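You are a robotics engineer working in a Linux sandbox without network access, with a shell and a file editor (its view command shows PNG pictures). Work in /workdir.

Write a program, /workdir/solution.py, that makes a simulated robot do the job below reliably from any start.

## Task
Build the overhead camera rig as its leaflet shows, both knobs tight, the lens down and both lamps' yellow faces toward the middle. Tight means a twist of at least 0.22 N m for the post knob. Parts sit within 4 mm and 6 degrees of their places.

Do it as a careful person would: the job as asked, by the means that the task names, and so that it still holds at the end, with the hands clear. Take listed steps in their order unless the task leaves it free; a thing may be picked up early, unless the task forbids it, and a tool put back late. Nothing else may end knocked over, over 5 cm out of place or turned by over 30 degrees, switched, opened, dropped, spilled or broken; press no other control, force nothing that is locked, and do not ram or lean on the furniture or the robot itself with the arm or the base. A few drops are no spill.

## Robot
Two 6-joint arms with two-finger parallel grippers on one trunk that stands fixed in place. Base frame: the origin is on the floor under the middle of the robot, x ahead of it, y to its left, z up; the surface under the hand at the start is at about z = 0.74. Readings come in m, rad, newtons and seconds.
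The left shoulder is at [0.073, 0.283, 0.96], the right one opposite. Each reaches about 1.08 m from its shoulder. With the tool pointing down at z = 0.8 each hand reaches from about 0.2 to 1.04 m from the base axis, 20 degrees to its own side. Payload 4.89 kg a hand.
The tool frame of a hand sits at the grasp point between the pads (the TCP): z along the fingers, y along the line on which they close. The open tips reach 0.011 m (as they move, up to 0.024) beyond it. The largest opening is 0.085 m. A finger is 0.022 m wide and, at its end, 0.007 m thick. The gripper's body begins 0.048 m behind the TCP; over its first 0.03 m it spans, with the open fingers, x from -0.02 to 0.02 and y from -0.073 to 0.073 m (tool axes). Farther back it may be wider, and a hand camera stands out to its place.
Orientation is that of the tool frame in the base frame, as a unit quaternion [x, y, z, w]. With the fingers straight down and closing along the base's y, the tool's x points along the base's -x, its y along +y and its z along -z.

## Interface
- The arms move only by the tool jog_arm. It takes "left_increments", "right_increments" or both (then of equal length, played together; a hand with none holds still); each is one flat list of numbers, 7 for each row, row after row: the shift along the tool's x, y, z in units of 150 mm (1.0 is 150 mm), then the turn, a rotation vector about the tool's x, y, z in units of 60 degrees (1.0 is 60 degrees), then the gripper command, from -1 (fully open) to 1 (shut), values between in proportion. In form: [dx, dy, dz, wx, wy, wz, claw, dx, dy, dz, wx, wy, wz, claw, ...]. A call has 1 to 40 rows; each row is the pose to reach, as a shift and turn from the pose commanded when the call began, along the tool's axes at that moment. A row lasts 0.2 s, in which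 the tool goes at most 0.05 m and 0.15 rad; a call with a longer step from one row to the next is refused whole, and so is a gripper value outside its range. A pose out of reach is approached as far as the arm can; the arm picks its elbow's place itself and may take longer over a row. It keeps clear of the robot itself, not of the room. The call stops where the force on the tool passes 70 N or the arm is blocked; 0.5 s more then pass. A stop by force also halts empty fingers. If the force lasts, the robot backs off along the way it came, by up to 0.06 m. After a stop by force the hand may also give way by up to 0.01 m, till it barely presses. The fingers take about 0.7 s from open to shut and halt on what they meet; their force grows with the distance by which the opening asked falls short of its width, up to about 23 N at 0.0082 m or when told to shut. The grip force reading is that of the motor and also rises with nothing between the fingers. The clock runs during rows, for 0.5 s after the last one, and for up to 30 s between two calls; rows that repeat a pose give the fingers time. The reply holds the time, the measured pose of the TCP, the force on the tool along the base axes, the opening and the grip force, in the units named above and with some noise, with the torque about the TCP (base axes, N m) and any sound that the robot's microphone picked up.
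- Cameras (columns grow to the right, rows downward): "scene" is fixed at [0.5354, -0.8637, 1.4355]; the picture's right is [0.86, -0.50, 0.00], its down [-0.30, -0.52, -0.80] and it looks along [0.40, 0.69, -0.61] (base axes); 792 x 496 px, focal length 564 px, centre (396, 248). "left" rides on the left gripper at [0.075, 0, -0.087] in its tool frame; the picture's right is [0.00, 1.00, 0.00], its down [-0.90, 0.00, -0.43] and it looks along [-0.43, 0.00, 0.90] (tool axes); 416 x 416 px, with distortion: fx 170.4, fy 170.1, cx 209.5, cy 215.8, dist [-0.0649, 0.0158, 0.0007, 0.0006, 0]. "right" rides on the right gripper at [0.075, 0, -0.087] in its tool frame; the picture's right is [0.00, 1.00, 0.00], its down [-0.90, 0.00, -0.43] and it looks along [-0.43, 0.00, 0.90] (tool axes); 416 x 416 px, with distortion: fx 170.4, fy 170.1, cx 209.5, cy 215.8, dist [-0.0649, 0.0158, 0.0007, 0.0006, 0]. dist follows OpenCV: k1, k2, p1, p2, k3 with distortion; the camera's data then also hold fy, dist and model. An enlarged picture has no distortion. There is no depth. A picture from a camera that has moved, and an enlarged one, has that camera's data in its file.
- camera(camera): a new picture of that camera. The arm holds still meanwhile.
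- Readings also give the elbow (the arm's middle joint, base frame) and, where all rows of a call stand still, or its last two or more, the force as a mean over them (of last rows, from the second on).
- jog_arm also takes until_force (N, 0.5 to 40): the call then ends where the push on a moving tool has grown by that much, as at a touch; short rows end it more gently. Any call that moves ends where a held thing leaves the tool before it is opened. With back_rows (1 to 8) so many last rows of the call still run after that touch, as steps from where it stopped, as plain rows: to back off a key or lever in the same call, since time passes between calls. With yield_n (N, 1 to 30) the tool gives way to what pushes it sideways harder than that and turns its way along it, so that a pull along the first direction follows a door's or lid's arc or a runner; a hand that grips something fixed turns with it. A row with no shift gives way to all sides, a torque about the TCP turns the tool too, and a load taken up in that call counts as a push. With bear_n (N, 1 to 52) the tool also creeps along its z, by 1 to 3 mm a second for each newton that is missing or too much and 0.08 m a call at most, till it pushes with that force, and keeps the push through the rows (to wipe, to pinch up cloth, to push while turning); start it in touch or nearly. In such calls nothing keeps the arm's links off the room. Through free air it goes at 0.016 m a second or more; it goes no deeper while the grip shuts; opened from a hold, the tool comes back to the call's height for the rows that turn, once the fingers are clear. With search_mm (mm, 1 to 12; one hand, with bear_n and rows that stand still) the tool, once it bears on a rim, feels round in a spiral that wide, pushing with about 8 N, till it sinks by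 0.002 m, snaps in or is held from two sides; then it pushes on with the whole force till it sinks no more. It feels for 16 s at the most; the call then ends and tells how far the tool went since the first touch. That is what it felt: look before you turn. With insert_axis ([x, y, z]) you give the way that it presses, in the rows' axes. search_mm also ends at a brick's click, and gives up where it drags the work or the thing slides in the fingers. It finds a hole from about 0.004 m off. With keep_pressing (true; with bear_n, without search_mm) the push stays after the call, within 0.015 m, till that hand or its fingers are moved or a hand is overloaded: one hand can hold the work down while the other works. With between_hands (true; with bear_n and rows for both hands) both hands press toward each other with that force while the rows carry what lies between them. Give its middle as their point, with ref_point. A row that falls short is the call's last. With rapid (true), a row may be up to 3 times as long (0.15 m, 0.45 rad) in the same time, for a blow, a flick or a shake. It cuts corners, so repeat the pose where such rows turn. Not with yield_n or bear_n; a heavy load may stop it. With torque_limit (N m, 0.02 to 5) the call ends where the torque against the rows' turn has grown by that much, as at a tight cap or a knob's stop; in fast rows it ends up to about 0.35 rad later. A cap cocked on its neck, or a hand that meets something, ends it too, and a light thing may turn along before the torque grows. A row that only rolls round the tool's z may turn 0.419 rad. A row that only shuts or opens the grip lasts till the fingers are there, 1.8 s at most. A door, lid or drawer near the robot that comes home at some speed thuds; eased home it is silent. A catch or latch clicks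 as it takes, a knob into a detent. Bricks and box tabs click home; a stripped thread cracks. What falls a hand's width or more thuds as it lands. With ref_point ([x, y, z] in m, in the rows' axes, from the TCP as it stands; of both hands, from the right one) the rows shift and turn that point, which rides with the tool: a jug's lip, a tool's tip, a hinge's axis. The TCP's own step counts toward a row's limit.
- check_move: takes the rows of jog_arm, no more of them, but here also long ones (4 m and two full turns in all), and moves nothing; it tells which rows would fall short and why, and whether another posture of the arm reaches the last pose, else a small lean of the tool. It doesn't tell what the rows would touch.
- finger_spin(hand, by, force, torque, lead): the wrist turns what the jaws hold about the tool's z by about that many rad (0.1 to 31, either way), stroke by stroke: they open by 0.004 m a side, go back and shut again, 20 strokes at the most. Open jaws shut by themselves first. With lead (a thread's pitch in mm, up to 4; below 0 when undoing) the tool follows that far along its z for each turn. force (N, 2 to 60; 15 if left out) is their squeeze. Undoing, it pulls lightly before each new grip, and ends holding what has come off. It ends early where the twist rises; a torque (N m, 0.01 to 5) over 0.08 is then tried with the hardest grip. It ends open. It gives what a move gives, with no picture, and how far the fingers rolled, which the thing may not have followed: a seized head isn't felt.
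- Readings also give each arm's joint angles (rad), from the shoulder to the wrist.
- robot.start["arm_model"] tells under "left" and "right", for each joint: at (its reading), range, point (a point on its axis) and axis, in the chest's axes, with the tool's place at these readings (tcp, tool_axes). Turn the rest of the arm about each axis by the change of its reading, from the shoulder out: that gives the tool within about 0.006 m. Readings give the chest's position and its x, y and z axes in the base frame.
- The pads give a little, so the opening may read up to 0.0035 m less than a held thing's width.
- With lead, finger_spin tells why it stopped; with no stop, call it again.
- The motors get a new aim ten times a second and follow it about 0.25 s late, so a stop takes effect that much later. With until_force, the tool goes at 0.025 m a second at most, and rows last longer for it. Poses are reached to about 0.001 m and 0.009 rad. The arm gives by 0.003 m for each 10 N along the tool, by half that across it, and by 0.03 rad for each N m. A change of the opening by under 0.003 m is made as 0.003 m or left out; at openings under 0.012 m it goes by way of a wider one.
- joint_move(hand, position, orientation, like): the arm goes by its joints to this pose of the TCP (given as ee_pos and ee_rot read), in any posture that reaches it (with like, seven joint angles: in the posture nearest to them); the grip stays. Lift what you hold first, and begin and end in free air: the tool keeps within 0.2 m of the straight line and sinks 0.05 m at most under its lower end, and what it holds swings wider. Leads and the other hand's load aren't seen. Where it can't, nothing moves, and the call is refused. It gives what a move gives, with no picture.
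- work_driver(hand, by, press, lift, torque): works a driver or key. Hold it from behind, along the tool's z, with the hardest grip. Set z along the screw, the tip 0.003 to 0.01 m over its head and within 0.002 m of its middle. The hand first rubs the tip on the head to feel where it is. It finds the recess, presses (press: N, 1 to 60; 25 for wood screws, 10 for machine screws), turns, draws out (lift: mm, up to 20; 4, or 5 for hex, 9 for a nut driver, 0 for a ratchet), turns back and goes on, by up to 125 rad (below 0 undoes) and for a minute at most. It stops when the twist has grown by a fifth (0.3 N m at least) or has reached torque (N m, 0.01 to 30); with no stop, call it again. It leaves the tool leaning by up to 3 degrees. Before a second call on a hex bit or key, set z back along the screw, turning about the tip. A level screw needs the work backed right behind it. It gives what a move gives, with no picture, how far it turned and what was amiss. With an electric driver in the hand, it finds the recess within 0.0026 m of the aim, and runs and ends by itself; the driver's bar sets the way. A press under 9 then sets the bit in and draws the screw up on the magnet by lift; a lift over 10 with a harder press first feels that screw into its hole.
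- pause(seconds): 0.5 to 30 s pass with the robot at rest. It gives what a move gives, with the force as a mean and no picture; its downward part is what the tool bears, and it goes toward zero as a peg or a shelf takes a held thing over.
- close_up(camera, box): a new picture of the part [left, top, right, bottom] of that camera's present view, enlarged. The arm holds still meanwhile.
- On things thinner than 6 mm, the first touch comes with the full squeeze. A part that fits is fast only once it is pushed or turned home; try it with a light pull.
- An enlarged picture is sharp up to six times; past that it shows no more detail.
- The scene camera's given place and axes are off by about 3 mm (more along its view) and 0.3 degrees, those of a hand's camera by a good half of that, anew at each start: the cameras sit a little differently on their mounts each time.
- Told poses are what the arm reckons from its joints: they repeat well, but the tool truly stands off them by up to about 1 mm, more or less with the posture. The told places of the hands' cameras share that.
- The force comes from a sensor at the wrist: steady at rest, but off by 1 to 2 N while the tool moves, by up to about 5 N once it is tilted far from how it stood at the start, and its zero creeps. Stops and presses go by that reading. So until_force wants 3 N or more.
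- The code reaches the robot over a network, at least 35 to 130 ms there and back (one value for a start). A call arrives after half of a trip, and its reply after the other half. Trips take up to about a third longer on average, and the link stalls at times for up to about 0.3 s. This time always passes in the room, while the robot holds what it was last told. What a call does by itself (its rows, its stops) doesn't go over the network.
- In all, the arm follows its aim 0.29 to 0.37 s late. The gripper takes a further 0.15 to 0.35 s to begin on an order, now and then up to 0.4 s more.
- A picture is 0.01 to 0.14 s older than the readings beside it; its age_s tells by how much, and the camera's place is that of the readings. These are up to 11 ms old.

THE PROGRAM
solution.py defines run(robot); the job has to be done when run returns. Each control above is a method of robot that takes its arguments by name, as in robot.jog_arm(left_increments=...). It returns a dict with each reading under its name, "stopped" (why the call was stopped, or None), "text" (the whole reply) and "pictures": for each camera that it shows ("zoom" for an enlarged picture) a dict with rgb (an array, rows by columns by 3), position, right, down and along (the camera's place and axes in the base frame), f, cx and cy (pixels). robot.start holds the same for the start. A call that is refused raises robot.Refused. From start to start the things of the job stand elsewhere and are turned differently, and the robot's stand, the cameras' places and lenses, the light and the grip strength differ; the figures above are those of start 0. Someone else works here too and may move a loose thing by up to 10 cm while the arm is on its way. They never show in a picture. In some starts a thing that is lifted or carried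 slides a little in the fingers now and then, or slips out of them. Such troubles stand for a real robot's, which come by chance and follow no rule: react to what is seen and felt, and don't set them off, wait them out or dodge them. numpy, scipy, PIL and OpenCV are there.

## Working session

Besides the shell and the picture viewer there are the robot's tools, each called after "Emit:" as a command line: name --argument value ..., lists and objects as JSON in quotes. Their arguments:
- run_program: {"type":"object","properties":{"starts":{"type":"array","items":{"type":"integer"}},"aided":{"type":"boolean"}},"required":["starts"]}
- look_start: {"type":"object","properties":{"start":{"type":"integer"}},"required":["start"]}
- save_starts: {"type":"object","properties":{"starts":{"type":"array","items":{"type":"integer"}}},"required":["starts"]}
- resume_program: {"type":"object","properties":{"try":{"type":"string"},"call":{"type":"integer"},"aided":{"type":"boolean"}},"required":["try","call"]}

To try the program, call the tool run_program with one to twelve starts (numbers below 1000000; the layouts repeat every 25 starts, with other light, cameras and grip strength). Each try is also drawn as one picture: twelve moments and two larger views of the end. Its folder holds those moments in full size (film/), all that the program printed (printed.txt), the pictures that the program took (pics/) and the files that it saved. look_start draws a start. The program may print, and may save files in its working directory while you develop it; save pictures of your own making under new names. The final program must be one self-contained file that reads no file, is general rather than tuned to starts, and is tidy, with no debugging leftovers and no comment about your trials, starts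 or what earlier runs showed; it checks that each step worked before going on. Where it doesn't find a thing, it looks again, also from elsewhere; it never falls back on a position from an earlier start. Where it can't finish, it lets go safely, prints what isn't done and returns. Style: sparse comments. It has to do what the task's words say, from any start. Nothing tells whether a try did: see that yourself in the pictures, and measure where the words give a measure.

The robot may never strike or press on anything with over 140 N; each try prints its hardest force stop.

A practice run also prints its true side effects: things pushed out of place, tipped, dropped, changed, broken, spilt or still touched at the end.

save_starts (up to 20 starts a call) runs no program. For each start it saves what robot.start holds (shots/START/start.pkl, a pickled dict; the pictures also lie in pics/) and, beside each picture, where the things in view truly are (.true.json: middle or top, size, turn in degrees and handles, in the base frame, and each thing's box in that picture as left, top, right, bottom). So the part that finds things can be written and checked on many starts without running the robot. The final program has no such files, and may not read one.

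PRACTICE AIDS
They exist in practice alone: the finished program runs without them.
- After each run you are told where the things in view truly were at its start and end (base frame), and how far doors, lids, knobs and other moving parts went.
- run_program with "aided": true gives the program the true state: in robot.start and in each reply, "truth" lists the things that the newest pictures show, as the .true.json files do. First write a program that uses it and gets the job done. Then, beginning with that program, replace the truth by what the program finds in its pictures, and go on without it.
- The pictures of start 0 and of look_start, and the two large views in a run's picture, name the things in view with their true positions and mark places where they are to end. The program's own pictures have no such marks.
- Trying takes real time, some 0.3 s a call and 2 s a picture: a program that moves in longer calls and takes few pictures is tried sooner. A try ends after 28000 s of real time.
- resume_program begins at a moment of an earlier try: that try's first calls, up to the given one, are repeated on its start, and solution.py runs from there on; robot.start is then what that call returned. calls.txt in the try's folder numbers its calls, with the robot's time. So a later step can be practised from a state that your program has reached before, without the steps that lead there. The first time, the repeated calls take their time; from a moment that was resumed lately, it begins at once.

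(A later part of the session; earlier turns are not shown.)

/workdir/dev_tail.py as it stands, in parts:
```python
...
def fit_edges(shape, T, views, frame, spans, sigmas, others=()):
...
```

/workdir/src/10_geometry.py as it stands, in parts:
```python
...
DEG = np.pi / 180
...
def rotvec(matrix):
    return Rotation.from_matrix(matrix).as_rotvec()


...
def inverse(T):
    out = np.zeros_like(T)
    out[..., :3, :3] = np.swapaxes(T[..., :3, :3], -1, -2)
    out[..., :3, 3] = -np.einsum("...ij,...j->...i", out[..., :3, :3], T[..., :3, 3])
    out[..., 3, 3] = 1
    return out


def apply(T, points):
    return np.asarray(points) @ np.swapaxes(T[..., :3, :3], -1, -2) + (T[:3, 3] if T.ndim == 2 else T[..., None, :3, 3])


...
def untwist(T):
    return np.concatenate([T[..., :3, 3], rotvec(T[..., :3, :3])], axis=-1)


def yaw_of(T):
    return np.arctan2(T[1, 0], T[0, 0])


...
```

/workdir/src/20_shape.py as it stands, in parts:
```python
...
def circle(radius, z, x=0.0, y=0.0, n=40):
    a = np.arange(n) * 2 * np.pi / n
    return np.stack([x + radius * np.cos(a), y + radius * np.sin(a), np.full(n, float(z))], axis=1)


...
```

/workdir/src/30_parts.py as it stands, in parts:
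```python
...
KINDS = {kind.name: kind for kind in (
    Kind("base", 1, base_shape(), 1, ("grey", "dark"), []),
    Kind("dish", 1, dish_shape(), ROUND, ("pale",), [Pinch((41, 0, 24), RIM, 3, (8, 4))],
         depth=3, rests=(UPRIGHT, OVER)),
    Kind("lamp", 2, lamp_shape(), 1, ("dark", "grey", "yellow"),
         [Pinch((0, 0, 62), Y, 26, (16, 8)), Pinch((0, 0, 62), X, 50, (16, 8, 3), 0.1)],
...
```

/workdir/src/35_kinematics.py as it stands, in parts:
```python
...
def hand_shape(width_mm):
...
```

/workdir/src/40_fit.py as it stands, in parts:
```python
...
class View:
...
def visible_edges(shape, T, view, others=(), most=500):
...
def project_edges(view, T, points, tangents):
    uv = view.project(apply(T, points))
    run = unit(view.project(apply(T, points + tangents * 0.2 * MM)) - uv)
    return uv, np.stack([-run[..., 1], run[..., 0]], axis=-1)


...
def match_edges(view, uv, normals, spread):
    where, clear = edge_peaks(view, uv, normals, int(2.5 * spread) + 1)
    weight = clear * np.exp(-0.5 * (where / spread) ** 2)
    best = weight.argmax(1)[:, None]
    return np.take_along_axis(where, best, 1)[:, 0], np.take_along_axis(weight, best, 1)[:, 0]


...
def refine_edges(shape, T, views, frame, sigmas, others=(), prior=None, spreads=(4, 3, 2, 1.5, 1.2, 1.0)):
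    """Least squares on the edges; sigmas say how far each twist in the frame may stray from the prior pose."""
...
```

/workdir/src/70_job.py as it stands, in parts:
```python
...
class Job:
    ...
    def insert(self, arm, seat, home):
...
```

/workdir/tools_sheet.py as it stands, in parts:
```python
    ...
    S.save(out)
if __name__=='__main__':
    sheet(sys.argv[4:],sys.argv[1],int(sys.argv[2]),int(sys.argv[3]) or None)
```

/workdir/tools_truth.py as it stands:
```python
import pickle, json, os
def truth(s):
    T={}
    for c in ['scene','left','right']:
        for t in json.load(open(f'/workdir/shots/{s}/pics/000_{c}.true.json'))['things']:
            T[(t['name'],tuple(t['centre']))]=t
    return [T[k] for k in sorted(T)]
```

```bash
cd /workdir && ls runs/007_start5 runs/007_start5/film && grep -v KEY runs/007_start5/printed.txt | cut -c1-420
```

```text
runs/007_start5:
calls.txt
film
film.png
fits.pkl
pics
printed.txt
solution.py

runs/007_start5/film:
00_0s.png
01_26s.png
02_66s.png
03_90s.png
04_114s.png
05_143s.png
06_169s.png
07_213s.png
08_265s.png
09_329s.png
10_407s.png
11_492s.png
[46] found 15
[51]   fixed base 0.48 293 [-0.9  0.8  1.6 -1.2] [0.1 0.2 0.3 2.2]
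[55]   socket left 0.0308 [ 0.  -0.1  0.6]
[59]   fixed base 0.53 815 [ 0.6 -0.1 -0.6  2.4] [0.1 0.1 0.1 0.9]
[63]   socket right 0.0308 [-1.1  2.3  0.1]
[64]   dragged None [array([ 7.1, -3.3, -0.5]), array([5.8, 2.1, 1.3])]
[70] refit base 0.39 [ 1.4 -0.4  1.3  0.   0.  -6.3]
[72] refit base 0.59 [ 1.1  0.2 -0.1 -0.   0.   4.1]
[72] MOUNT dish 0.17 -1 lean [18, 18] t 92.4
[77] refit dish 0.58 [-0.6  1.1 -0.5 -0.   0.   0. ]
[83]   grip right 0.0069 0.003 [-0.3  0.6  0.1 -1.6  1.9 -2.9] [0.1 0.4 0.4]
[84]   lifted 0.0069 [ 0.1  0.8 -1.4]
[85]   load 0.49 282 [ -1.4   0.5  -0.2   5.2 -23.3  17. ] [ 1.   0.2  0.9  7.2  9.9 22.7]
[87]   load 0.47 277 [-0.6  0.4  0.4 -2.2 -5.2 -9.9] [ 1.   0.2  0.9  7.7 10.1 22.9]
[88]   fixed base 0.6 497 [-0.1  1.2 -0.4  0.4] [0.1 0.1 0.2 0.8]
[95]   insert 5.0:-1/0 2.5:-1/1 0.6:0/1 0.6:4/0 0.4:7/2 0.3:13/3
[99]   fixed base 0.65 408 [-0.1  0.2 -0.1 -0.3] [0.1 0.1 0.2 0.8]
[100]   VERIFY dish 0.45 380 [ 0.8  0.2 -2.3 16.4  5.7 -7. ] [ 0.2  0.4  0.4  6.1  6.3 23.4]
[100] MOUNT lamp 0.02 1 lean [0, 0] t 135.1
[105] refit lamp 0.74 [ 0.1 -1.1  0.6  0.   0.   0.5]
[113]   grip left 0.026 0.026 [ 0.   0.1  0.1 -1.9 -4.  -4.8] [ 0.1  0.  -0.2]
[114]   lifted 0.026 [-0.3 -0.1 -1.2]
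[115]   load 0.86 159 [  0.4  -0.2  -0.   -8.8 -10.1  -0.7] [0.2 0.1 0.5 2.4 7.  7.1]
[117]   load 0.64 159 [-0.4 -0.1  0.7  0.4 -0.3 -0.3] [0.2 0.1 0.6 2.9 7.5 7.3]
[118]   fixed base 0.69 141 [ 2.6 -0.1 -0.  -2.2] [0.2 0.2 0.5 2.1]
[126]   insert 17.5:0/1 17.1:2/1 17.0:8/2 17.0:11/2 17.0:15/3 16.9:20/3 16.9:23/2
[130]   fixed base 0.51 260 [-0.3 -0.2 -0.8  0. ] [0.2 0.2 0.4 1.9]
[131]   VERIFY lamp 0.14 377 [  0.1   1.7  -2.  -16.1  -0.6 -94.8] [ 1.   0.4  2.   5.6 18.9 10.8]
[131] MOUNT lamp 0.16 1 lean [20, 20] t 182.2
[135] refit lamp 0.69 [-0.1 -0.6  0.2 -0.  -0.  -9.3]
[143]   grip left 0.026 0.026 [ 0.4 -0.3 -0.1  1.  -4.9 -0.4] [-1.  -1.2 -0.1]
[144]   lifted 0.026 [-0.7 -0.1 -1.6]
[145]   load 0.82 195 [  0.2   0.2  -0.1   3.1 -12.3   0.8] [0.2 0.1 0.2 3.  7.  5.7]
[147]   load 0.23 190 [-2.7 -0.1  0.4 -7.1 47.   1.8] [ 0.5  0.2  0.5  4.9 25.3  7.1]
[148]   fixed base 0.48 360 [-1.3 -1.5  1.6  2.8] [0.2 0.2 0.3 1.8]
[166]   insert 18.9:2/1 16.2:1/1 13.7:2/1 12.1:1/1 9.4:1/2 7.3:1/1 4.6:2/2 3.2:1/2 0.8:1/2 -1.4:1/3 -3.4:1/4 -5.4:2/4 -8.8:1/5
[170]   fixed base 0.53 216 [ 0.8 -0.2 -0.1  2.4] [0.4 0.2 0.3 2.8]
[171]   VERIFY lamp 0.59 462 [-0.1 -0.8 -8.1 -9.4 -1.  88. ] [ 0.8  0.1  0.3  2.4 13.2  2.5]
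[171] MOUNT hood 0.06 1 lean [0, 0] t 238.8
[175] refit hood 0.78 [-0.3  0.6  1.6  0.  -0.  -3.7]
[179]   grip left 0.0336 0.0336 [-0.4 -0.  -0.   1.8 -4.1 -2. ] [-0.7  0.  -0.3]
[180]   lifted 0.0336 [-0.9 -0.5 -0.8]
[181]   load 0.75 196 [-0.5  0.  -0.5 -0.7 22.   0. ] [0.1 0.1 0.1 3.9 2.9 2.2]
[183]   load 0.69 196 [ 0.   0.  -0.1  0.4 -2.8 -0.2] [0.1 0.1 0.2 3.9 3.2 2.7]
[184]   fixed lamp 0.0 118 [ 0.  0.  0. -0.] [ 2.   2.   0.7 10. ]
[204]   insert 32.2:1/0 30.0:-0/0 27.8:1/1 24.8:1/1 23.0:1/1 20.7:0/0 18.7:0/1 15.6:0/1 13.5:0/0 11.6:1/0 8.9:1/1 7.0:0/1 5.1:1/1 2.0:0/0 -0.0:0/0 -2.2:-0/0 -4.3:0/0 -7.4:1/1 -9.3:0/1
[208]   fixed lamp 0.0 28 [-0. -0. -0.  0.] [ 2.   2.   0.7 10. ]
[209]   VERIFY hood 0.05 240 [-0.1  1.   1.9 -8.6 -0.5 -8.7] [ 1.   0.5  1.2 15.6 19.9 17.5]
[209] MOUNT hood 0.27 -1 lean [20, 20] t 297.6
[214] refit hood 0.81 [ 0.2  2.   1.7  0.  -0.  -0. ]
[218]   grip right 0.0336 0.0336 [ 0.3 -0.3  0.  -0.5 -2.8 -1.5] [-1.5  0.9  0.6]
[219]   lifted 0.0336 [-0.2  1.2 -0.4]
[220]   load 0.79 192 [ 0.3  0.5 -0.1  3.6 -6.9 -0.4] [0.1 0.1 0.1 3.5 2.1 2. ]
[222]   load 0.72 195 [ 0.1 -0.  -0.1  1.9  0.5 -1.2] [0.1 0.1 0.1 3.6 2.7 2.1]
[223]   fixed lamp 0.27 171 [ 1.8 -2.8  0.1  1.8] [1.2 0.2 0.7 9.9]
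[236]   insert 31.9:1/1 30.2:3/1 30.1:6/1 30.0:9/1 29.9:13/2 29.7:18/1 29.7:22/1 29.6:24/1
[240]   fixed lamp 0.04 46 [ 1.9 -4.9  0.1  2.1] [ 1.3  0.5  0.7 10. ]
[241]   VERIFY hood 0.17 241 [ 0.8 -0.7 -1.   8.5  3.2 17.4] [ 0.5  0.5  0.8 16.3 11.4  6.9]
[241] MOUNT post 0.89 1 lean [30, 60] t 347.4
[246] refit post 0.78 [ 0.4 -0.7 -0.4 -0.  -0.  -1.5]
[250]   grip left 0.02 0.02 [-0.1  0.8  0.4  0.5  0.7 -2.4] [ 0.1 -0.8  0.6]
[251]   lifted 0.02 [ 0.9 -0.8 -1.1]
[252]   load 0.88 201 [-0.2  0.2 -1.   1.  -6.5 -0.9] [ 1.2  0.2  1.1  7.  20.   4.6]
[254]   load 0.71 201 [ 0.4  0.1  0.4  0.4 -6.6 -0.6] [ 1.2  0.2  1.1  7.  21.1  4.8]
[255]   fixed base 0.54 314 [ 0.8  0.1  0.2 -3.7] [0.5 0.1 0.5 4.3]
[278]   insert 29.5:0/1 27.8:3/1 25.1:-0/1 22.7:-0/0 20.5:1/1 18.1:0/1 16.0:1/1 13.2:1/0 10.6:0/1 8.5:-0/1 6.3:-0/1 3.9:-0/1 2.1:1/1 2.1:5/2 2.0:9/3 1.9:12/3 1.9:16/4 1.8:20/3 1.7:26/5
[282]   fixed base 0.64 201 [ 0.6  0.   0.1 -4.5] [0.2 0.1 0.2 2.7]
[283]   VERIFY post 0.79 226 [-0.3 -0.  -0.1 -0.5 -9.8  0.5] [ 0.9  0.4  5.   2.3 12.3 28.9]
[283] MOUNT post 1.08 1 lean [20, 70] t 413.6
[287] refit post 0.6 [-0.  -0.9  0.1  0.   0.  -0.4]
[291]   grip left 0.02 0.02 [-0.7 -0.8  0.3 -3.6 -2.8  0.2] [0.1 0.1 1.6]
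[292]   lifted 0.02 [ 1.  -0.2 -1. ]
[293]   load 0.83 199 [-0.7 -0.  -0.4 -0.8  5.4  1.9] [ 0.9  0.2  1.1  7.5 19.4  3.6]
[295]   load 0.81 201 [  2.    0.    1.6  -0.1 -22.    0.4] [ 0.9  0.2  1.1  7.4 19.4  3.8]
[296]   fixed base 0.68 289 [ 0.7 -0.3  0.2  2.2] [0.4 0.1 0.3 5. ]
[305]   insert 29.8:1/0 29.8:4/1 29.7:7/1 29.5:12/2 29.7:14/2 29.7:17/2 29.7:21/4 29.4:26/4
[309]   fixed base 0.58 324 [ 0.7  0.1 -0.2  3.3] [0.6 0.1 0.3 4.8]
[310]   VERIFY post 0.02 293 [-0.2 -0.3 -0.1  7.1 -3.8  3. ] [ 1.   0.7  5.  15.8 19.9 29.2]
[310] MOUNT bar 0.47 -1 lean [10, 10] t 460.1
[315] refit bar 0.43 [-1.6  3.6 -0.6 -0.  -0.   0.2]
[319]   grip right 0.0499 0.05 [ 0.2  0.2  0.2 -1.1  0.4  4.1] [-2.2  0.   0.9]
[320]   lifted 0.0499 [-0.5  0.4 -5.2]
[321]   load 0.72 190 [ 1.7  0.5 -0.6  0.8  3.7  1.2] [0.3 0.1 0.3 6.8 6.  2.4]
[323]   load 0.81 189 [ 0.   0.   0.2  0.6 -5.6 -1. ] [0.3 0.1 0.3 6.8 4.8 2.1]
Not done: the place is out of the camera's view
[323] cpu 38.046
```

```bash
cd /workdir && cat tools_sheet.py && sed -i '/for key in r:/,+1d' dev_tail.py && cat > tools_fits.py <<'EOF'
"""python tools_fits.py RUNDIR out.png [calls...]  -> sheet of logged fits (prior in cyan, fit green/magenta)"""
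import sys
from dev_common import *
def load_fits(folder):
    L=pickle.load(open(folder+'/fits.pkl','rb'))
    for e in L:
        v=View.__new__(View); v.__dict__.update(e['view']); v.cache={}
        v.blinds=[(hand_shape(round(e['width'])),v.tool)]
        e['v']=v; e['shape']=KINDS[e['kind']].shape
        e['bodies']=[(KINDS[n].shape,U) for n,U in e['others'] if n]
    return L
def show(e,scale=1.5,raw=False,T=None):
    v=e['v']
    im=cv2.resize((255*(v.rgb/255.)**0.7).astype(np.uint8),None,fx=scale,fy=scale,interpolation=cv2.INTER_CUBIC)
    if not raw:
        T=e['fit'] if T is None else T
        P,t=visible_edges(e['shape'],T,v,e['bodies'])
        if len(P):
            uv,n=project_edges(v,T,P,t);o,w=match_edges(v,uv,n,1.0)
            for (a,b),ww in zip((uv+.5)*scale-.5,w): cv2.circle(im,(int(round(a*8)),int(round(b*8))),6,(0,255,0) if ww>.4 else (255,0,255),-1,cv2.LINE_AA,3)
    cv2.putText(im,f"{e['call']} {e['why']} {e['kind']} {e['score']:.2f}",(4,16),0,.55,(255,255,255),3);cv2.putText(im,f"{e['call']} {e['why']} {e['kind']} {e['score']:.2f}",(4,16),0,.55,(0,0,0),1)
    return im
def grid(ims,cols,out):
    h=max(i.shape[0] for i in ims);w=max(i.shape[1] for i in ims)
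    S=np.zeros((h*(-(-len(ims)//cols)),w*cols,3),np.uint8)
    for k,i in enumerate(ims): S[k//cols*h:k//cols*h+i.shape[0],k%cols*w:k%cols*w+i.shape[1]]=i
    cv2.imwrite(out,S[...,::-1])
if __name__=='__main__':
    L=load_fits(sys.argv[1]); ims=[]
    for a in sys.argv[3:]:
        raw=a.endswith('r'); c=int(a.rstrip('r'))
        es=[e for e in L if e['call']==c]
        if es: ims.append(show(es[-1],scale=620/es[-1]['v'].size[0] if len(sys.argv)<=9 else 470/es[-1]['v'].size[0],raw=raw))
    grid(ims,min(len(ims),3 if len(sys.argv)<=9 else 4),sys.argv[2])
EOF
python3 tools_fits.py runs/007_start5 /tmp/a.png 117 118 118r 147 148 148r && echo ok
```

```text
import sys, numpy as np
from PIL import Image, ImageDraw
def sheet(files, out, cols=3, w=None, labels=True):
    ims=[Image.open(f).convert('RGB') if isinstance(f,str) else Image.fromarray(f) for f in files]
    if w: ims=[i.resize((w,int(i.height*w/i.width)),Image.LANCZOS) for i in ims]
    W=max(i.width for i in ims);H=max(i.height for i in ims)
    rows=(len(ims)+cols-1)//cols
    S=Image.new('RGB',(W*cols,H*rows))
    d=ImageDraw.Draw(S)
    for k,i in enumerate(ims):
        S.paste(i,((k%cols)*W,(k//cols)*H))
        if labels and isinstance(files[k],str): d.text(((k%cols)*W+3,(k//cols)*H+3),files[k][-30:],fill=(0,255,0))
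    S.save(out)
if __name__=='__main__':
    sheet(sys.argv[4:],sys.argv[1],int(sys.argv[2]),int(sys.argv[3]) or None)
ok
```

View /workdir/runs/007_start5/film.png

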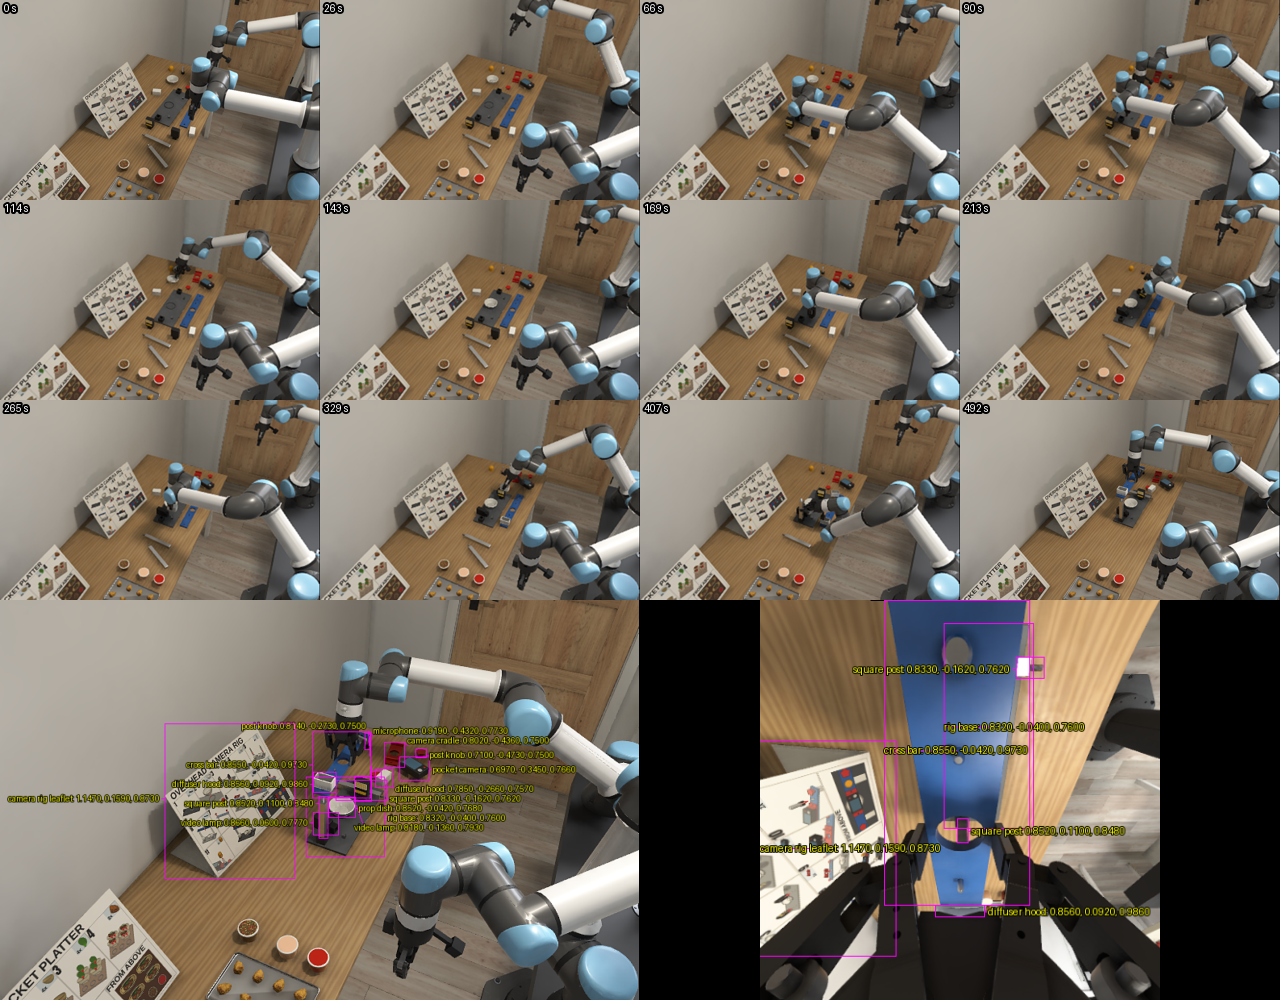

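View /tmp/a.png

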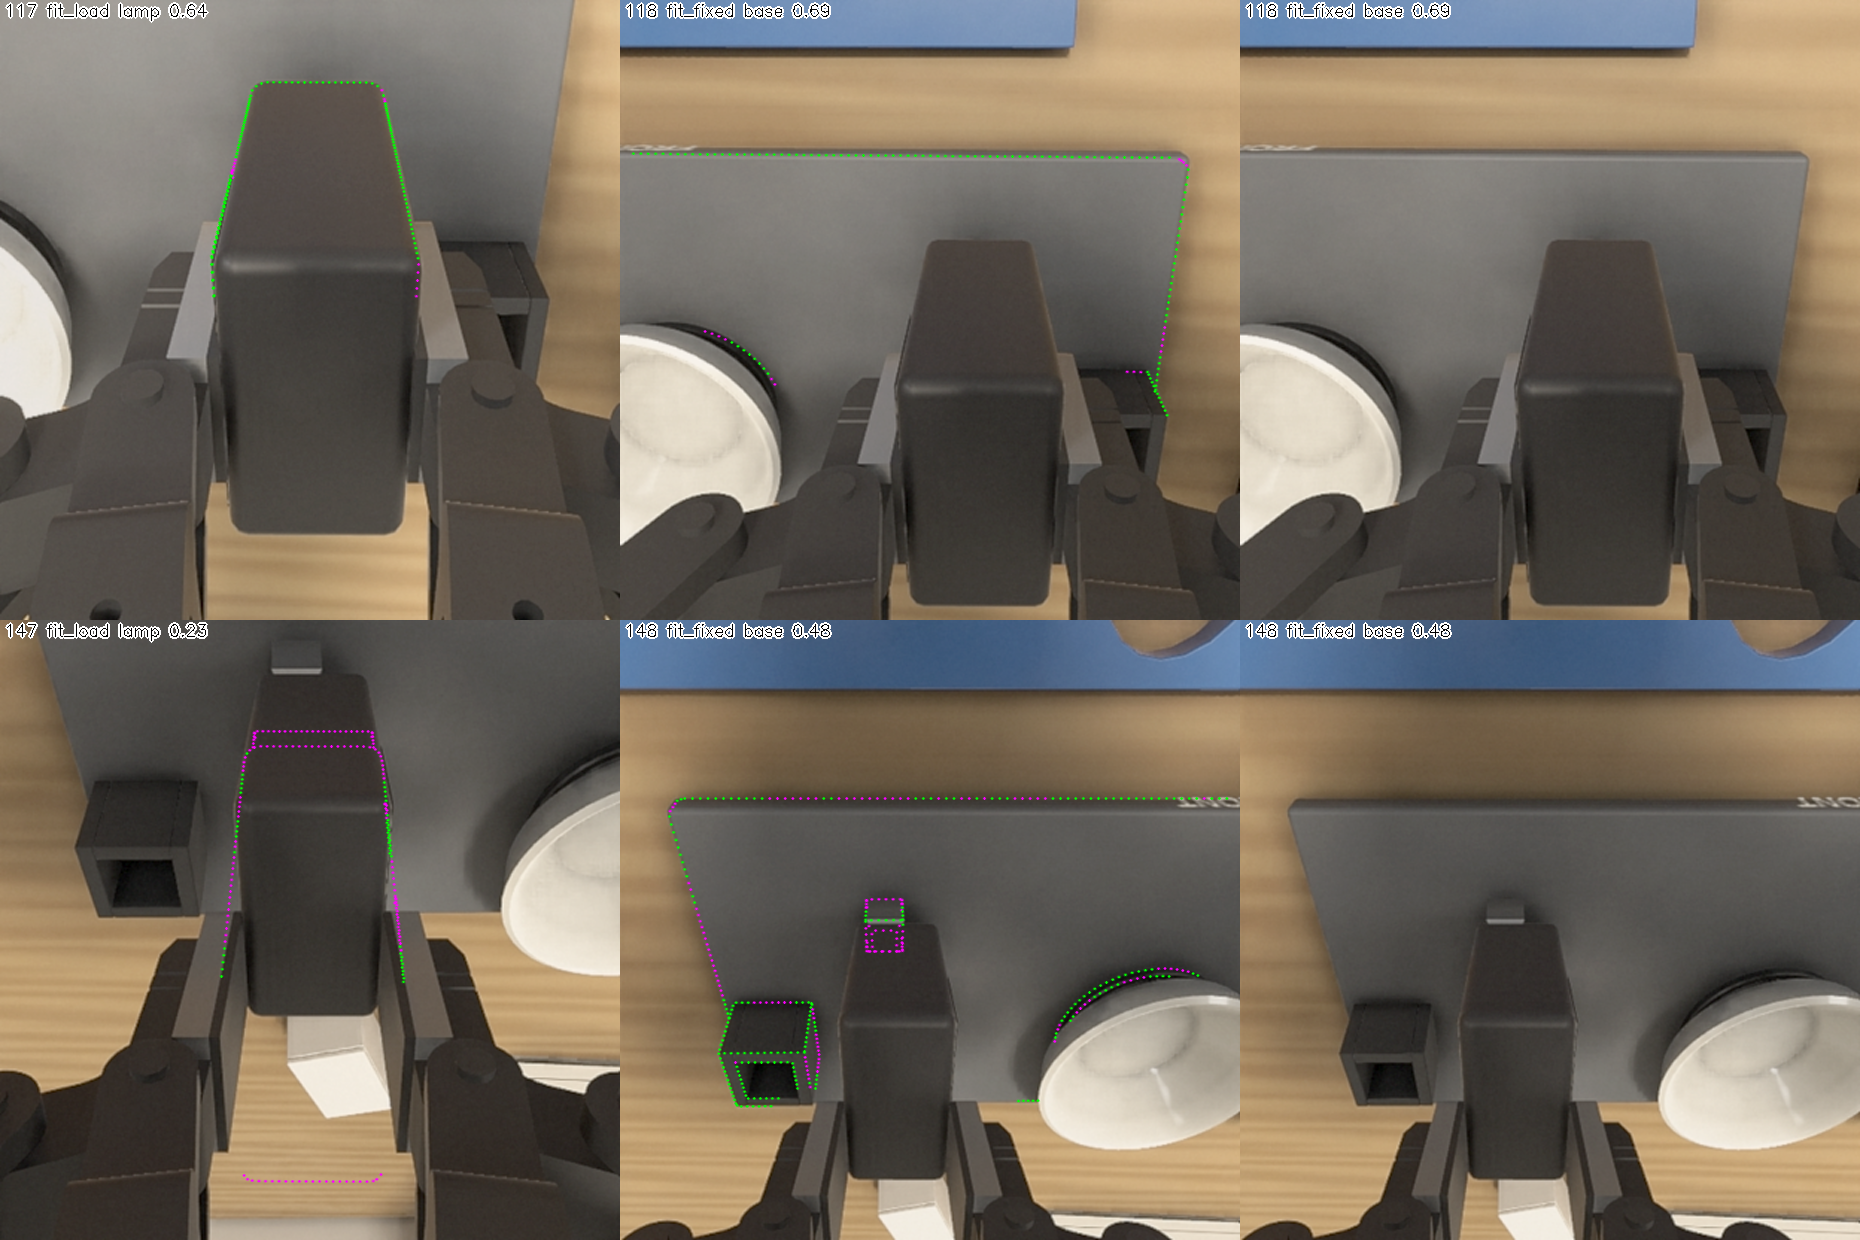

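```bash
cd /workdir && python3 tools_fits.py runs/007_start5 /tmp/a.png 130 131 170 171 181 222 223 241 254 255 295 296 && echo ok
```

```text
ok
```

View /tmp/a.png

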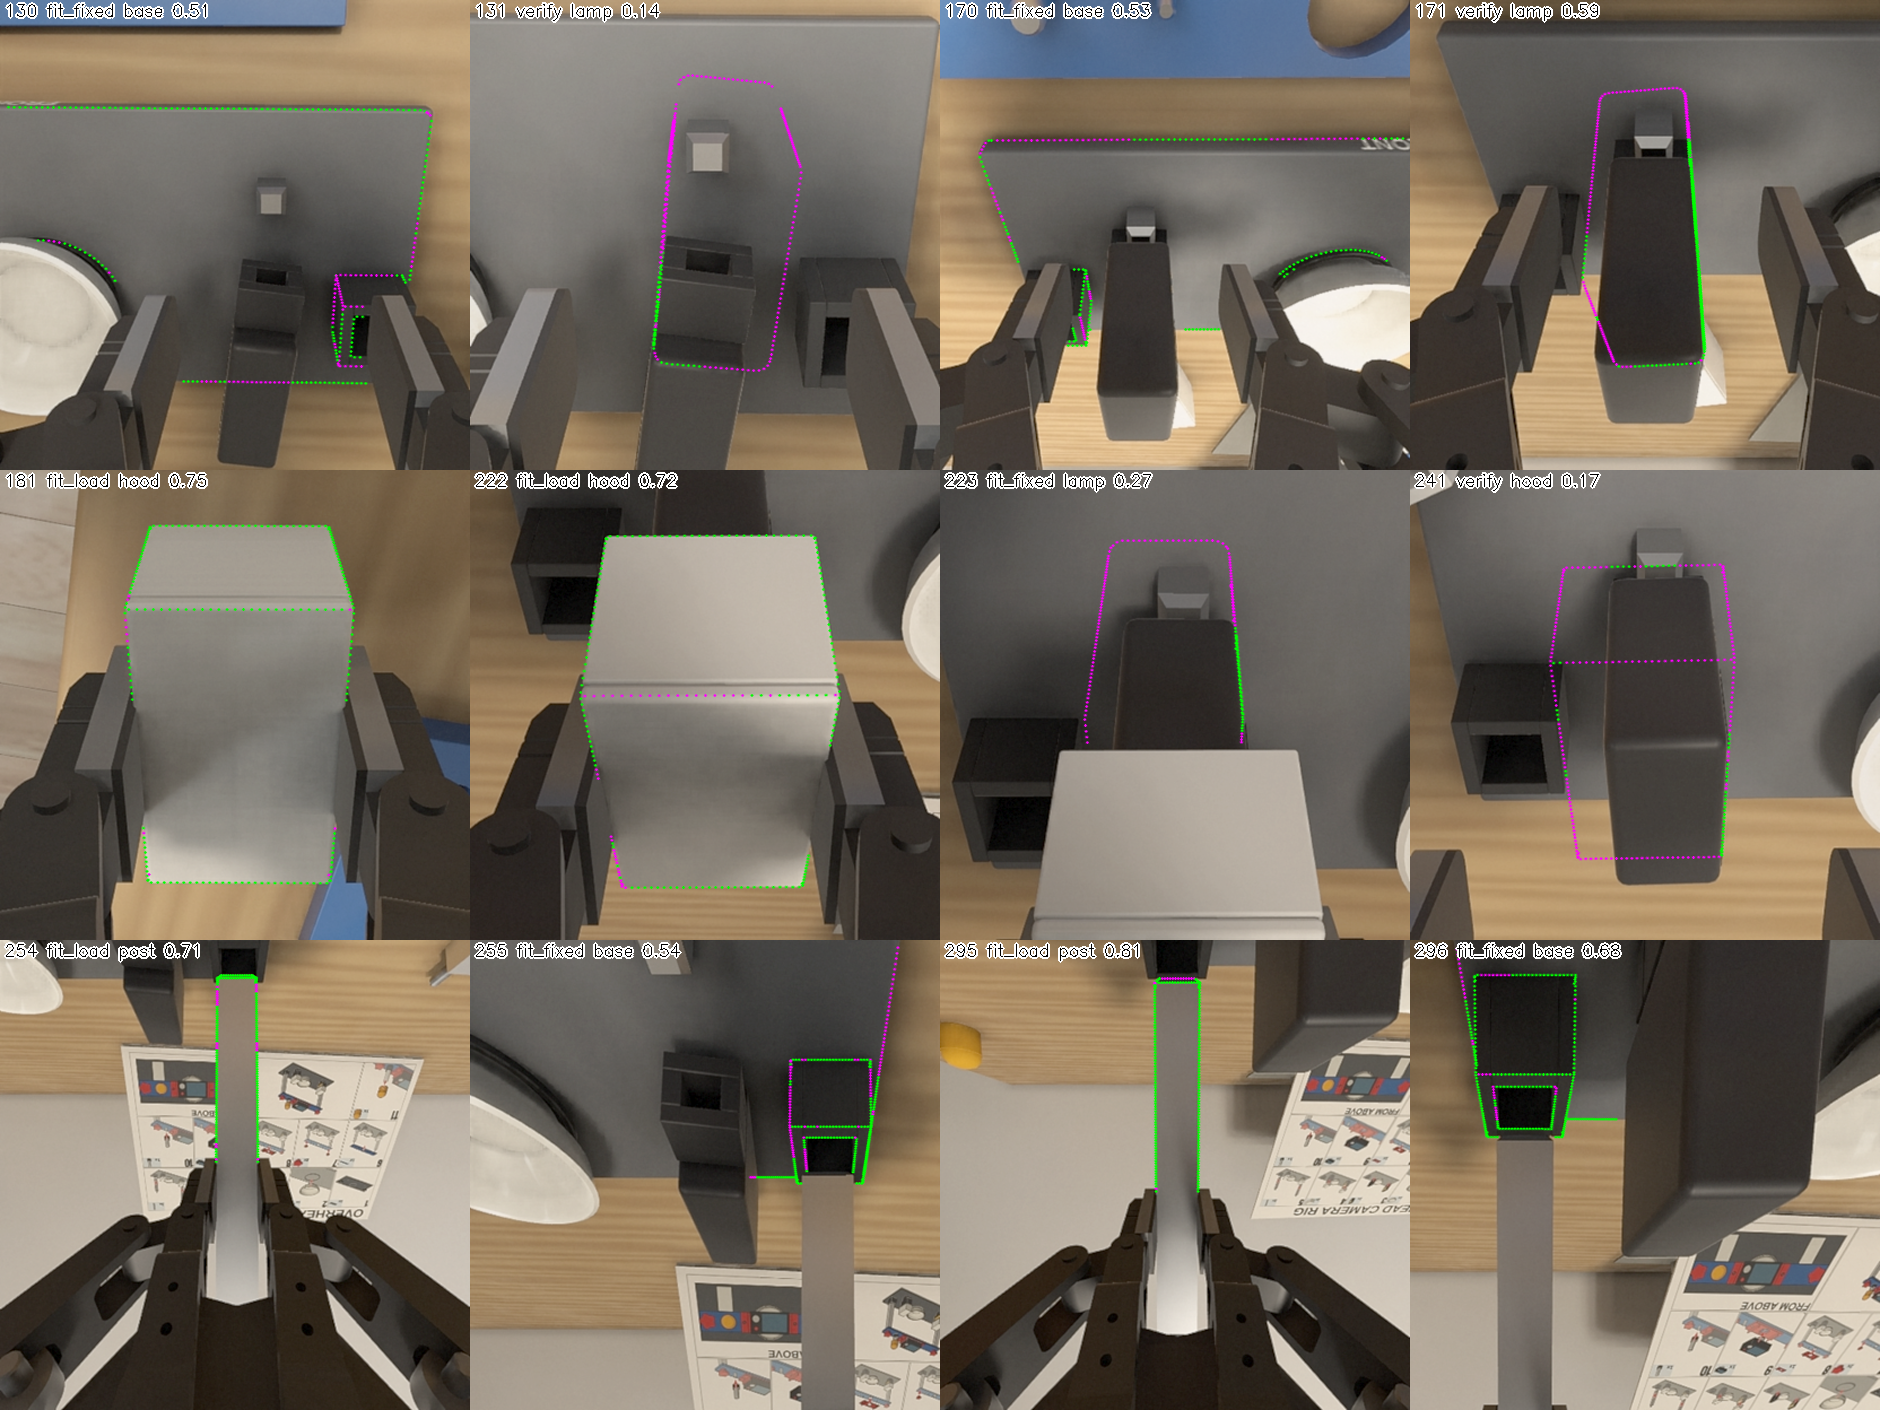

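```bash
cd /workdir && cat > /tmp/t.py <<'EOF'
import sys; sys.path.insert(0,'/workdir')
from tools_fits import *
L=load_fits('runs/007_start5')
for e in L:
    if e['kind']=='base':
        T=e['fit']; print(e['call'],e['why'],e['v'].camera,round(e['score'],2),T[:3,3]*1000,round(yaw_of(T)/DEG,2), 'prior',e['prior'][:3,3]*1000, 'f',e['v'].f.round(), 'eye',e['v'].eye*1000)
e=[e for e in L if e['call']==118][0]
ims=[]
T0=[x for x in L if x['call']==99][0]['fit']
for T in (e['fit'],T0):
    f=refine_edges(e['shape'],T,[e['v']],e['frame'],e['sigmas'],e['bodies'])
    print(f.score,f.count,f.T[:3,3]*1000)
    ims.append(show(e,scale=4,T=T)[300:1200,700:1664])
grid(ims,2,'/tmp/a.png')
EOF
python3 /tmp/t.py
```

```text
51 fit_fixed left 0.48 [845.93 -41.74 738.86] -93.75 prior [846.97 -42.56 737.29] f [427. 427.] eye [882.66 182.55 913.71]
59 fit_fixed right 0.53 [846.13 -41.87 738.29] -93.62 prior [845.93 -41.74 738.86] f [398. 398.] eye [ 784.62 -187.35  911.69]
70 fit_resting left 0.59 [831.42 -40.38 738.6 ] -90.36 prior [830.   -40.   737.29] f [304. 304.] eye [849.86 184.93 914.01]
72 fit_resting right 0.63 [832.56 -40.21 738.45] -90.12 prior [831.42 -40.38 738.6 ] f [253. 253.] eye [ 778.64 -187.99  911.46]
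88 fit_fixed right 0.6 [832.45 -39.01 738.02] -90.1 prior [832.56 -40.21 738.45] f [309. 309.] eye [ 804.28 -129.74  889.36]
99 fit_fixed right 0.65 [832.38 -38.77 737.97] -90.12 prior [832.45 -39.01 738.02] f [351. 351.] eye [ 808.57 -140.74  909.79]
118 fit_fixed left 0.69 [834.78 -38.92 737.96] -90.25 prior [832.38 -38.77 737.97] f [412. 412.] eye [723.88  67.37 939.32]
130 fit_fixed left 0.51 [834.46 -39.08 737.17] -90.24 prior [834.78 -38.92 737.96] f [446. 446.] eye [727.18  67.27 958.42]
148 fit_fixed left 0.48 [832.82 -40.44 738.78] -90.08 prior [834.46 -39.08 737.17] f [354. 354.] eye [ 699.24 -144.36  912.72]
170 fit_fixed left 0.53 [833.36 -40.53 738.71] -89.95 prior [832.82 -40.44 738.78] f [348. 348.] eye [ 670.65 -143.64  881.13]
255 fit_fixed left 0.54 [833.64 -40.4  738.94] -90.16 prior [833.36 -40.53 738.71] f [292. 292.] eye [721.74 109.27 887.89]
282 fit_fixed left 0.64 [833.59 -40.27 739.04] -90.42 prior [833.64 -40.4  738.94] f [347. 347.] eye [684.94 109.66 858.2 ]
296 fit_fixed left 0.68 [833.98 -40.63 739.25] -90.29 prior [833.59 -40.27 739.04] f [287. 287.] eye [ 726.35 -190.13  864.28]
309 fit_fixed left 0.58 [834.16 -40.58 739.03] -90.1 prior [833.98 -40.63 739.25] f [319. 319.] eye [ 682.75 -190.73  856.81]
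0.6940266389403094 141 [834.78 -38.9  737.92]
0.6993614837097898 148 [832.23 -39.55 739.05]
```

```bash
cd /workdir && cat > /tmp/t.py <<'EOF'
import sys; sys.path.insert(0,'/workdir')
from tools_fits import *
L=load_fits('runs/007_start5')
ims=[]
for c in (145,147):
    e=[e for e in L if e['call']==c][0]
    ims.append(show(e,scale=1.4))
    print(c, (inverse(e['v'].tool)@e['fit'])[:3,3]*1000, rotvec((inverse(e['v'].tool)@e['fit'])[:3,:3])/DEG)
f=fit_edges(e['shape'],e['prior'],[e['v']],e['frame'],[.025,0,.025,0,.5,0],[.02,.0005,.02,.008,.4,.008])
print(f.score,untwist(inverse(e['frame'])@f.T@inverse(e['prior'])@e['frame'])*1000,f.sigma*1000)
print('world shift of middle',(apply(f.T,KINDS['lamp'].middle)-apply(e['prior'],KINDS['lamp'].middle))*1000)
ims.append(show(e,scale=1.4,T=f.T))
grid(ims,3,'/tmp/a.png')
EOF
python3 /tmp/t.py; sed -n 140,170p runs/007_start5/calls.txt | cut -c1-200; grep -n "KEY" runs/007_start5/printed.txt | awk '{print $3,$4,$5,$6}' | sed 's/[-0-9.]\+//g' | sort | uniq -c | sort -rn | head
```

```text
145 [20.78  0.08 66.54] [-177.28   -0.13   30.58]
147 [20.47  0.36 65.91] [176.31   0.18 -34.7 ]
0.3404666152107767 [ 6.42 -0.17 22.86  2.74 14.79 -0.83] [ 0.56  0.16  0.47  4.48 10.03  6.3 ]
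world shift of middle [  1.9    0.16 -23.62]
140 194.7 s jog_arm
141 197.0 s jog_arm
142 198.5 s jog_arm
143 199.5 s jog_arm
144 201.4 s jog_arm
145 201.5 s close_up
146 206.6 s jog_arm
147 206.7 s close_up
148 206.8 s close_up
149 208.6 s jog_arm
150 210.3 s jog_arm
151 211.6 s jog_arm
152 212.9 s jog_arm
153 214.2 s jog_arm
154 215.6 s jog_arm
155 217.1 s jog_arm
156 218.6 s jog_arm
157 220.1 s jog_arm
158 221.5 s jog_arm
159 223.0 s jog_arm
160 224.5 s jog_arm
161 225.9 s jog_arm
162 227.4 s jog_arm
163 228.9 s jog_arm
164 230.4 s jog_arm
165 231.9 s jog_arm
166 233.3 s jog_arm
167 235.6 s jog_arm
168 236.7 s jog_arm
169 238.8 s jog_arm
170 238.9 s close_up
    240 right_mean force [, ,
    240 left_mean force [, ,
    165 left joints allow a
     83  times; it has
     74 right joints allow a
```

View /tmp/a.png

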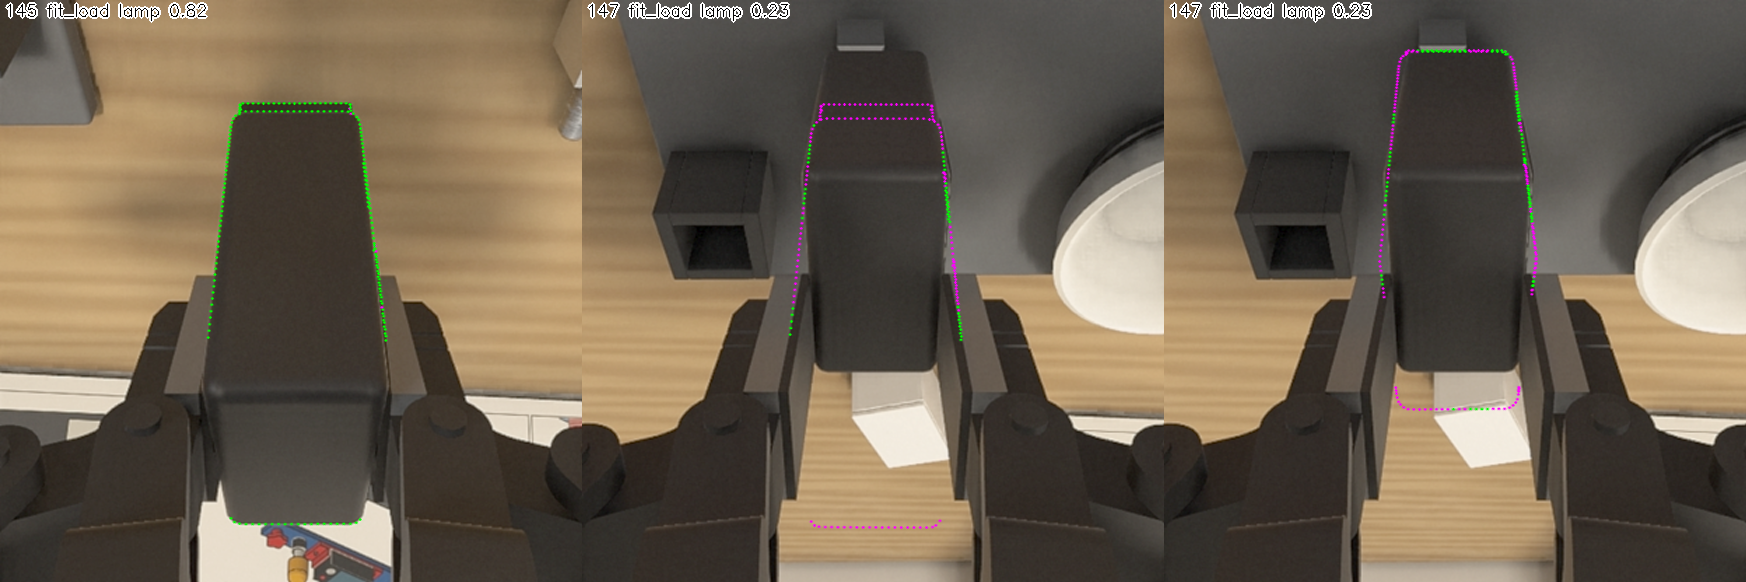

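```bash
cd /workdir && grep -E "^\[(14[4-9]|150|16[5-8])\]" runs/007_start5/printed.txt | cut -c1-260; grep "times; it has" runs/007_start5/printed.txt | head -3 | cut -c1-300; ls runs/007_start5/pics | sed -n 1,200p | tr '\n' ' ' | cut -c1-1500; head -5 runs/007_start5/calls.txt
```

```text
[144] KEY left_mean force [-0.73, -0.39, -1.54]
[144] KEY right_mean force [-0.29, 0.69, 0.0]
[144] KEY left joints allow a turn about the tool's z of [3.142, -2.793]
[144]   lifted 0.026 [-0.7 -0.1 -1.6]
[145] KEY 2.77 times; it has an f, cx and cy of its own 
[145]   load 0.82 195 [  0.2   0.2  -0.1   3.1 -12.3   0.8] [0.2 0.1 0.2 3.  7.  5.7]
[146] KEY left_mean force [5.33, 5.28, 10.13]
[146] KEY right_mean force [-0.74, 0.65, -0.53]
[146] KEY left joints allow a turn about the tool's z of [3.491, -2.443]
[147] KEY 2.78 times; it has an f, cx and cy of its own 
[147]   load 0.23 190 [-2.7 -0.1  0.4 -7.1 47.   1.8] [ 0.5  0.2  0.5  4.9 25.3  7.1]
[148] KEY 2.08 times; it has an f, cx and cy of its own 
[148]   fixed base 0.48 360 [-1.3 -1.5  1.6  2.8] [0.2 0.2 0.3 1.8]
[149] KEY left_mean force [5.23, 5.98, 35.07]
[149] KEY right_mean force [-0.82, 0.74, -0.6]
[149] KEY left joints allow a turn about the tool's z of [3.491, -2.443]
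[150] KEY left_mean force [1.6, 4.42, 39.73]
[150] KEY right_mean force [-0.12, 0.78, -0.58]
[150] KEY left joints allow a turn about the tool's z of [3.491, -2.443]
[165] KEY left_mean force [6.61, -1.02, 42.07]
[165] KEY right_mean force [0.14, 0.78, -0.62]
[165] KEY left joints allow a turn about the tool's z of [3.491, -2.443]
[166] KEY left_mean force [7.05, -1.19, 41.84]
[166] KEY right_mean force [0.13, 0.81, -0.63]
[166] KEY left joints allow a turn about the tool's z of [3.491, -2.443]
[166]   insert 18.9:2/1 16.2:1/1 13.7:2/1 12.1:1/1 9.4:1/2 7.3:1/1 4.6:2/2 3.2:1/2 0.8:1/2 -1.4:1/3 -3.4:1/4 -5.4:2/4 -8.8:1/5
[167] KEY left_mean force [-0.75, -0.28, -0.58]
[167] KEY right_mean force [0.06, 0.24, -0.47]
[167] KEY left joints allow a turn about the tool's z of [3.491, -2.443]
[168] KEY left_mean force [-0.74, -0.29, -0.66]
[168] KEY right_mean force [0.06, 0.22, -0.44]
[168] KEY left joints allow a turn about the tool's z of [3.491, -2.443]
[4] KEY 1.71 times; it has an f, cx and cy of its own 
[5] KEY 1.86 times; it has an f, cx and cy of its own 
[6] KEY 1.86 times; it has an f, cx and cy of its own 
000_left.json 000_left.png 000_right.json 000_right.png 000_scene.json 000_scene.png 005_zoom.json 005_zoom.png 006_zoom.json 006_zoom.png 007_zoom.json 007_zoom.png 008_zoom.json 008_zoom.png 009_zoom.json 009_zoom.png 011_zoom.json 011_zoom.png 012_zoom.json 012_zoom.png 013_zoom.json 013_zoom.png 014_zoom.json 014_zoom.png 017_zoom.json 017_zoom.png 018_zoom.json 018_zoom.png 019_zoom.json 019_zoom.png 020_zoom.json 020_zoom.png 022_zoom.json 022_zoom.png 023_zoom.json 023_zoom.png 024_zoom.json 024_zoom.png 025_zoom.json 025_zoom.png 030_zoom.json 030_zoom.png 031_zoom.json 031_zoom.png 032_zoom.json 032_zoom.png 033_zoom.json 033_zoom.png 034_zoom.json 034_zoom.png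 037_zoom.json 037_zoom.png 038_zoom.json 038_zoom.png 039_zoom.json 039_zoom.png 040_zoom.json 040_zoom.png 042_zoom.json 042_zoom.png 043_zoom.json 043_zoom.png 044_zoom.json 044_zoom.png 045_zoom.json 045_zoom.png 048_zoom.json 048_zoom.png 049_zoom.json 049_zoom.png 050_zoom.json 050_zoom.png 051_zoom.json 051_zoom.png 058_zoom.json 058_zoom.png 068_zoom.json 068_zoom.png 082_zoom.json 082_zoom.png 084_zoom.json 084_zoom.png 091_zoom.json 091_zoom.png 101_zoom.json 101_zoom.png 103_zoom.json 103_zoom.png 104_zoom.json 104_zoom.png 118_zoom.json 118_zoom.png 119_zoom.json 119_zoom.png 125_zoom.json 125_zoom.png 137_zoom.json 137_zoom.png 139_zoom.json 139_zoom.png 140_zoom.json 140_zoom.png 154_zoom.json 154_zoom.png 155_zoom.json 155_zoom.png 159_zoom.json 159_zoom.png 171_zoom.json 171_zoom.png 173_zoom.js
1 3.4 s jog_arm
2 5.3 s jog_arm
3 6.5 s pause
4 6.5 s close_up
5 6.7 s close_up
```

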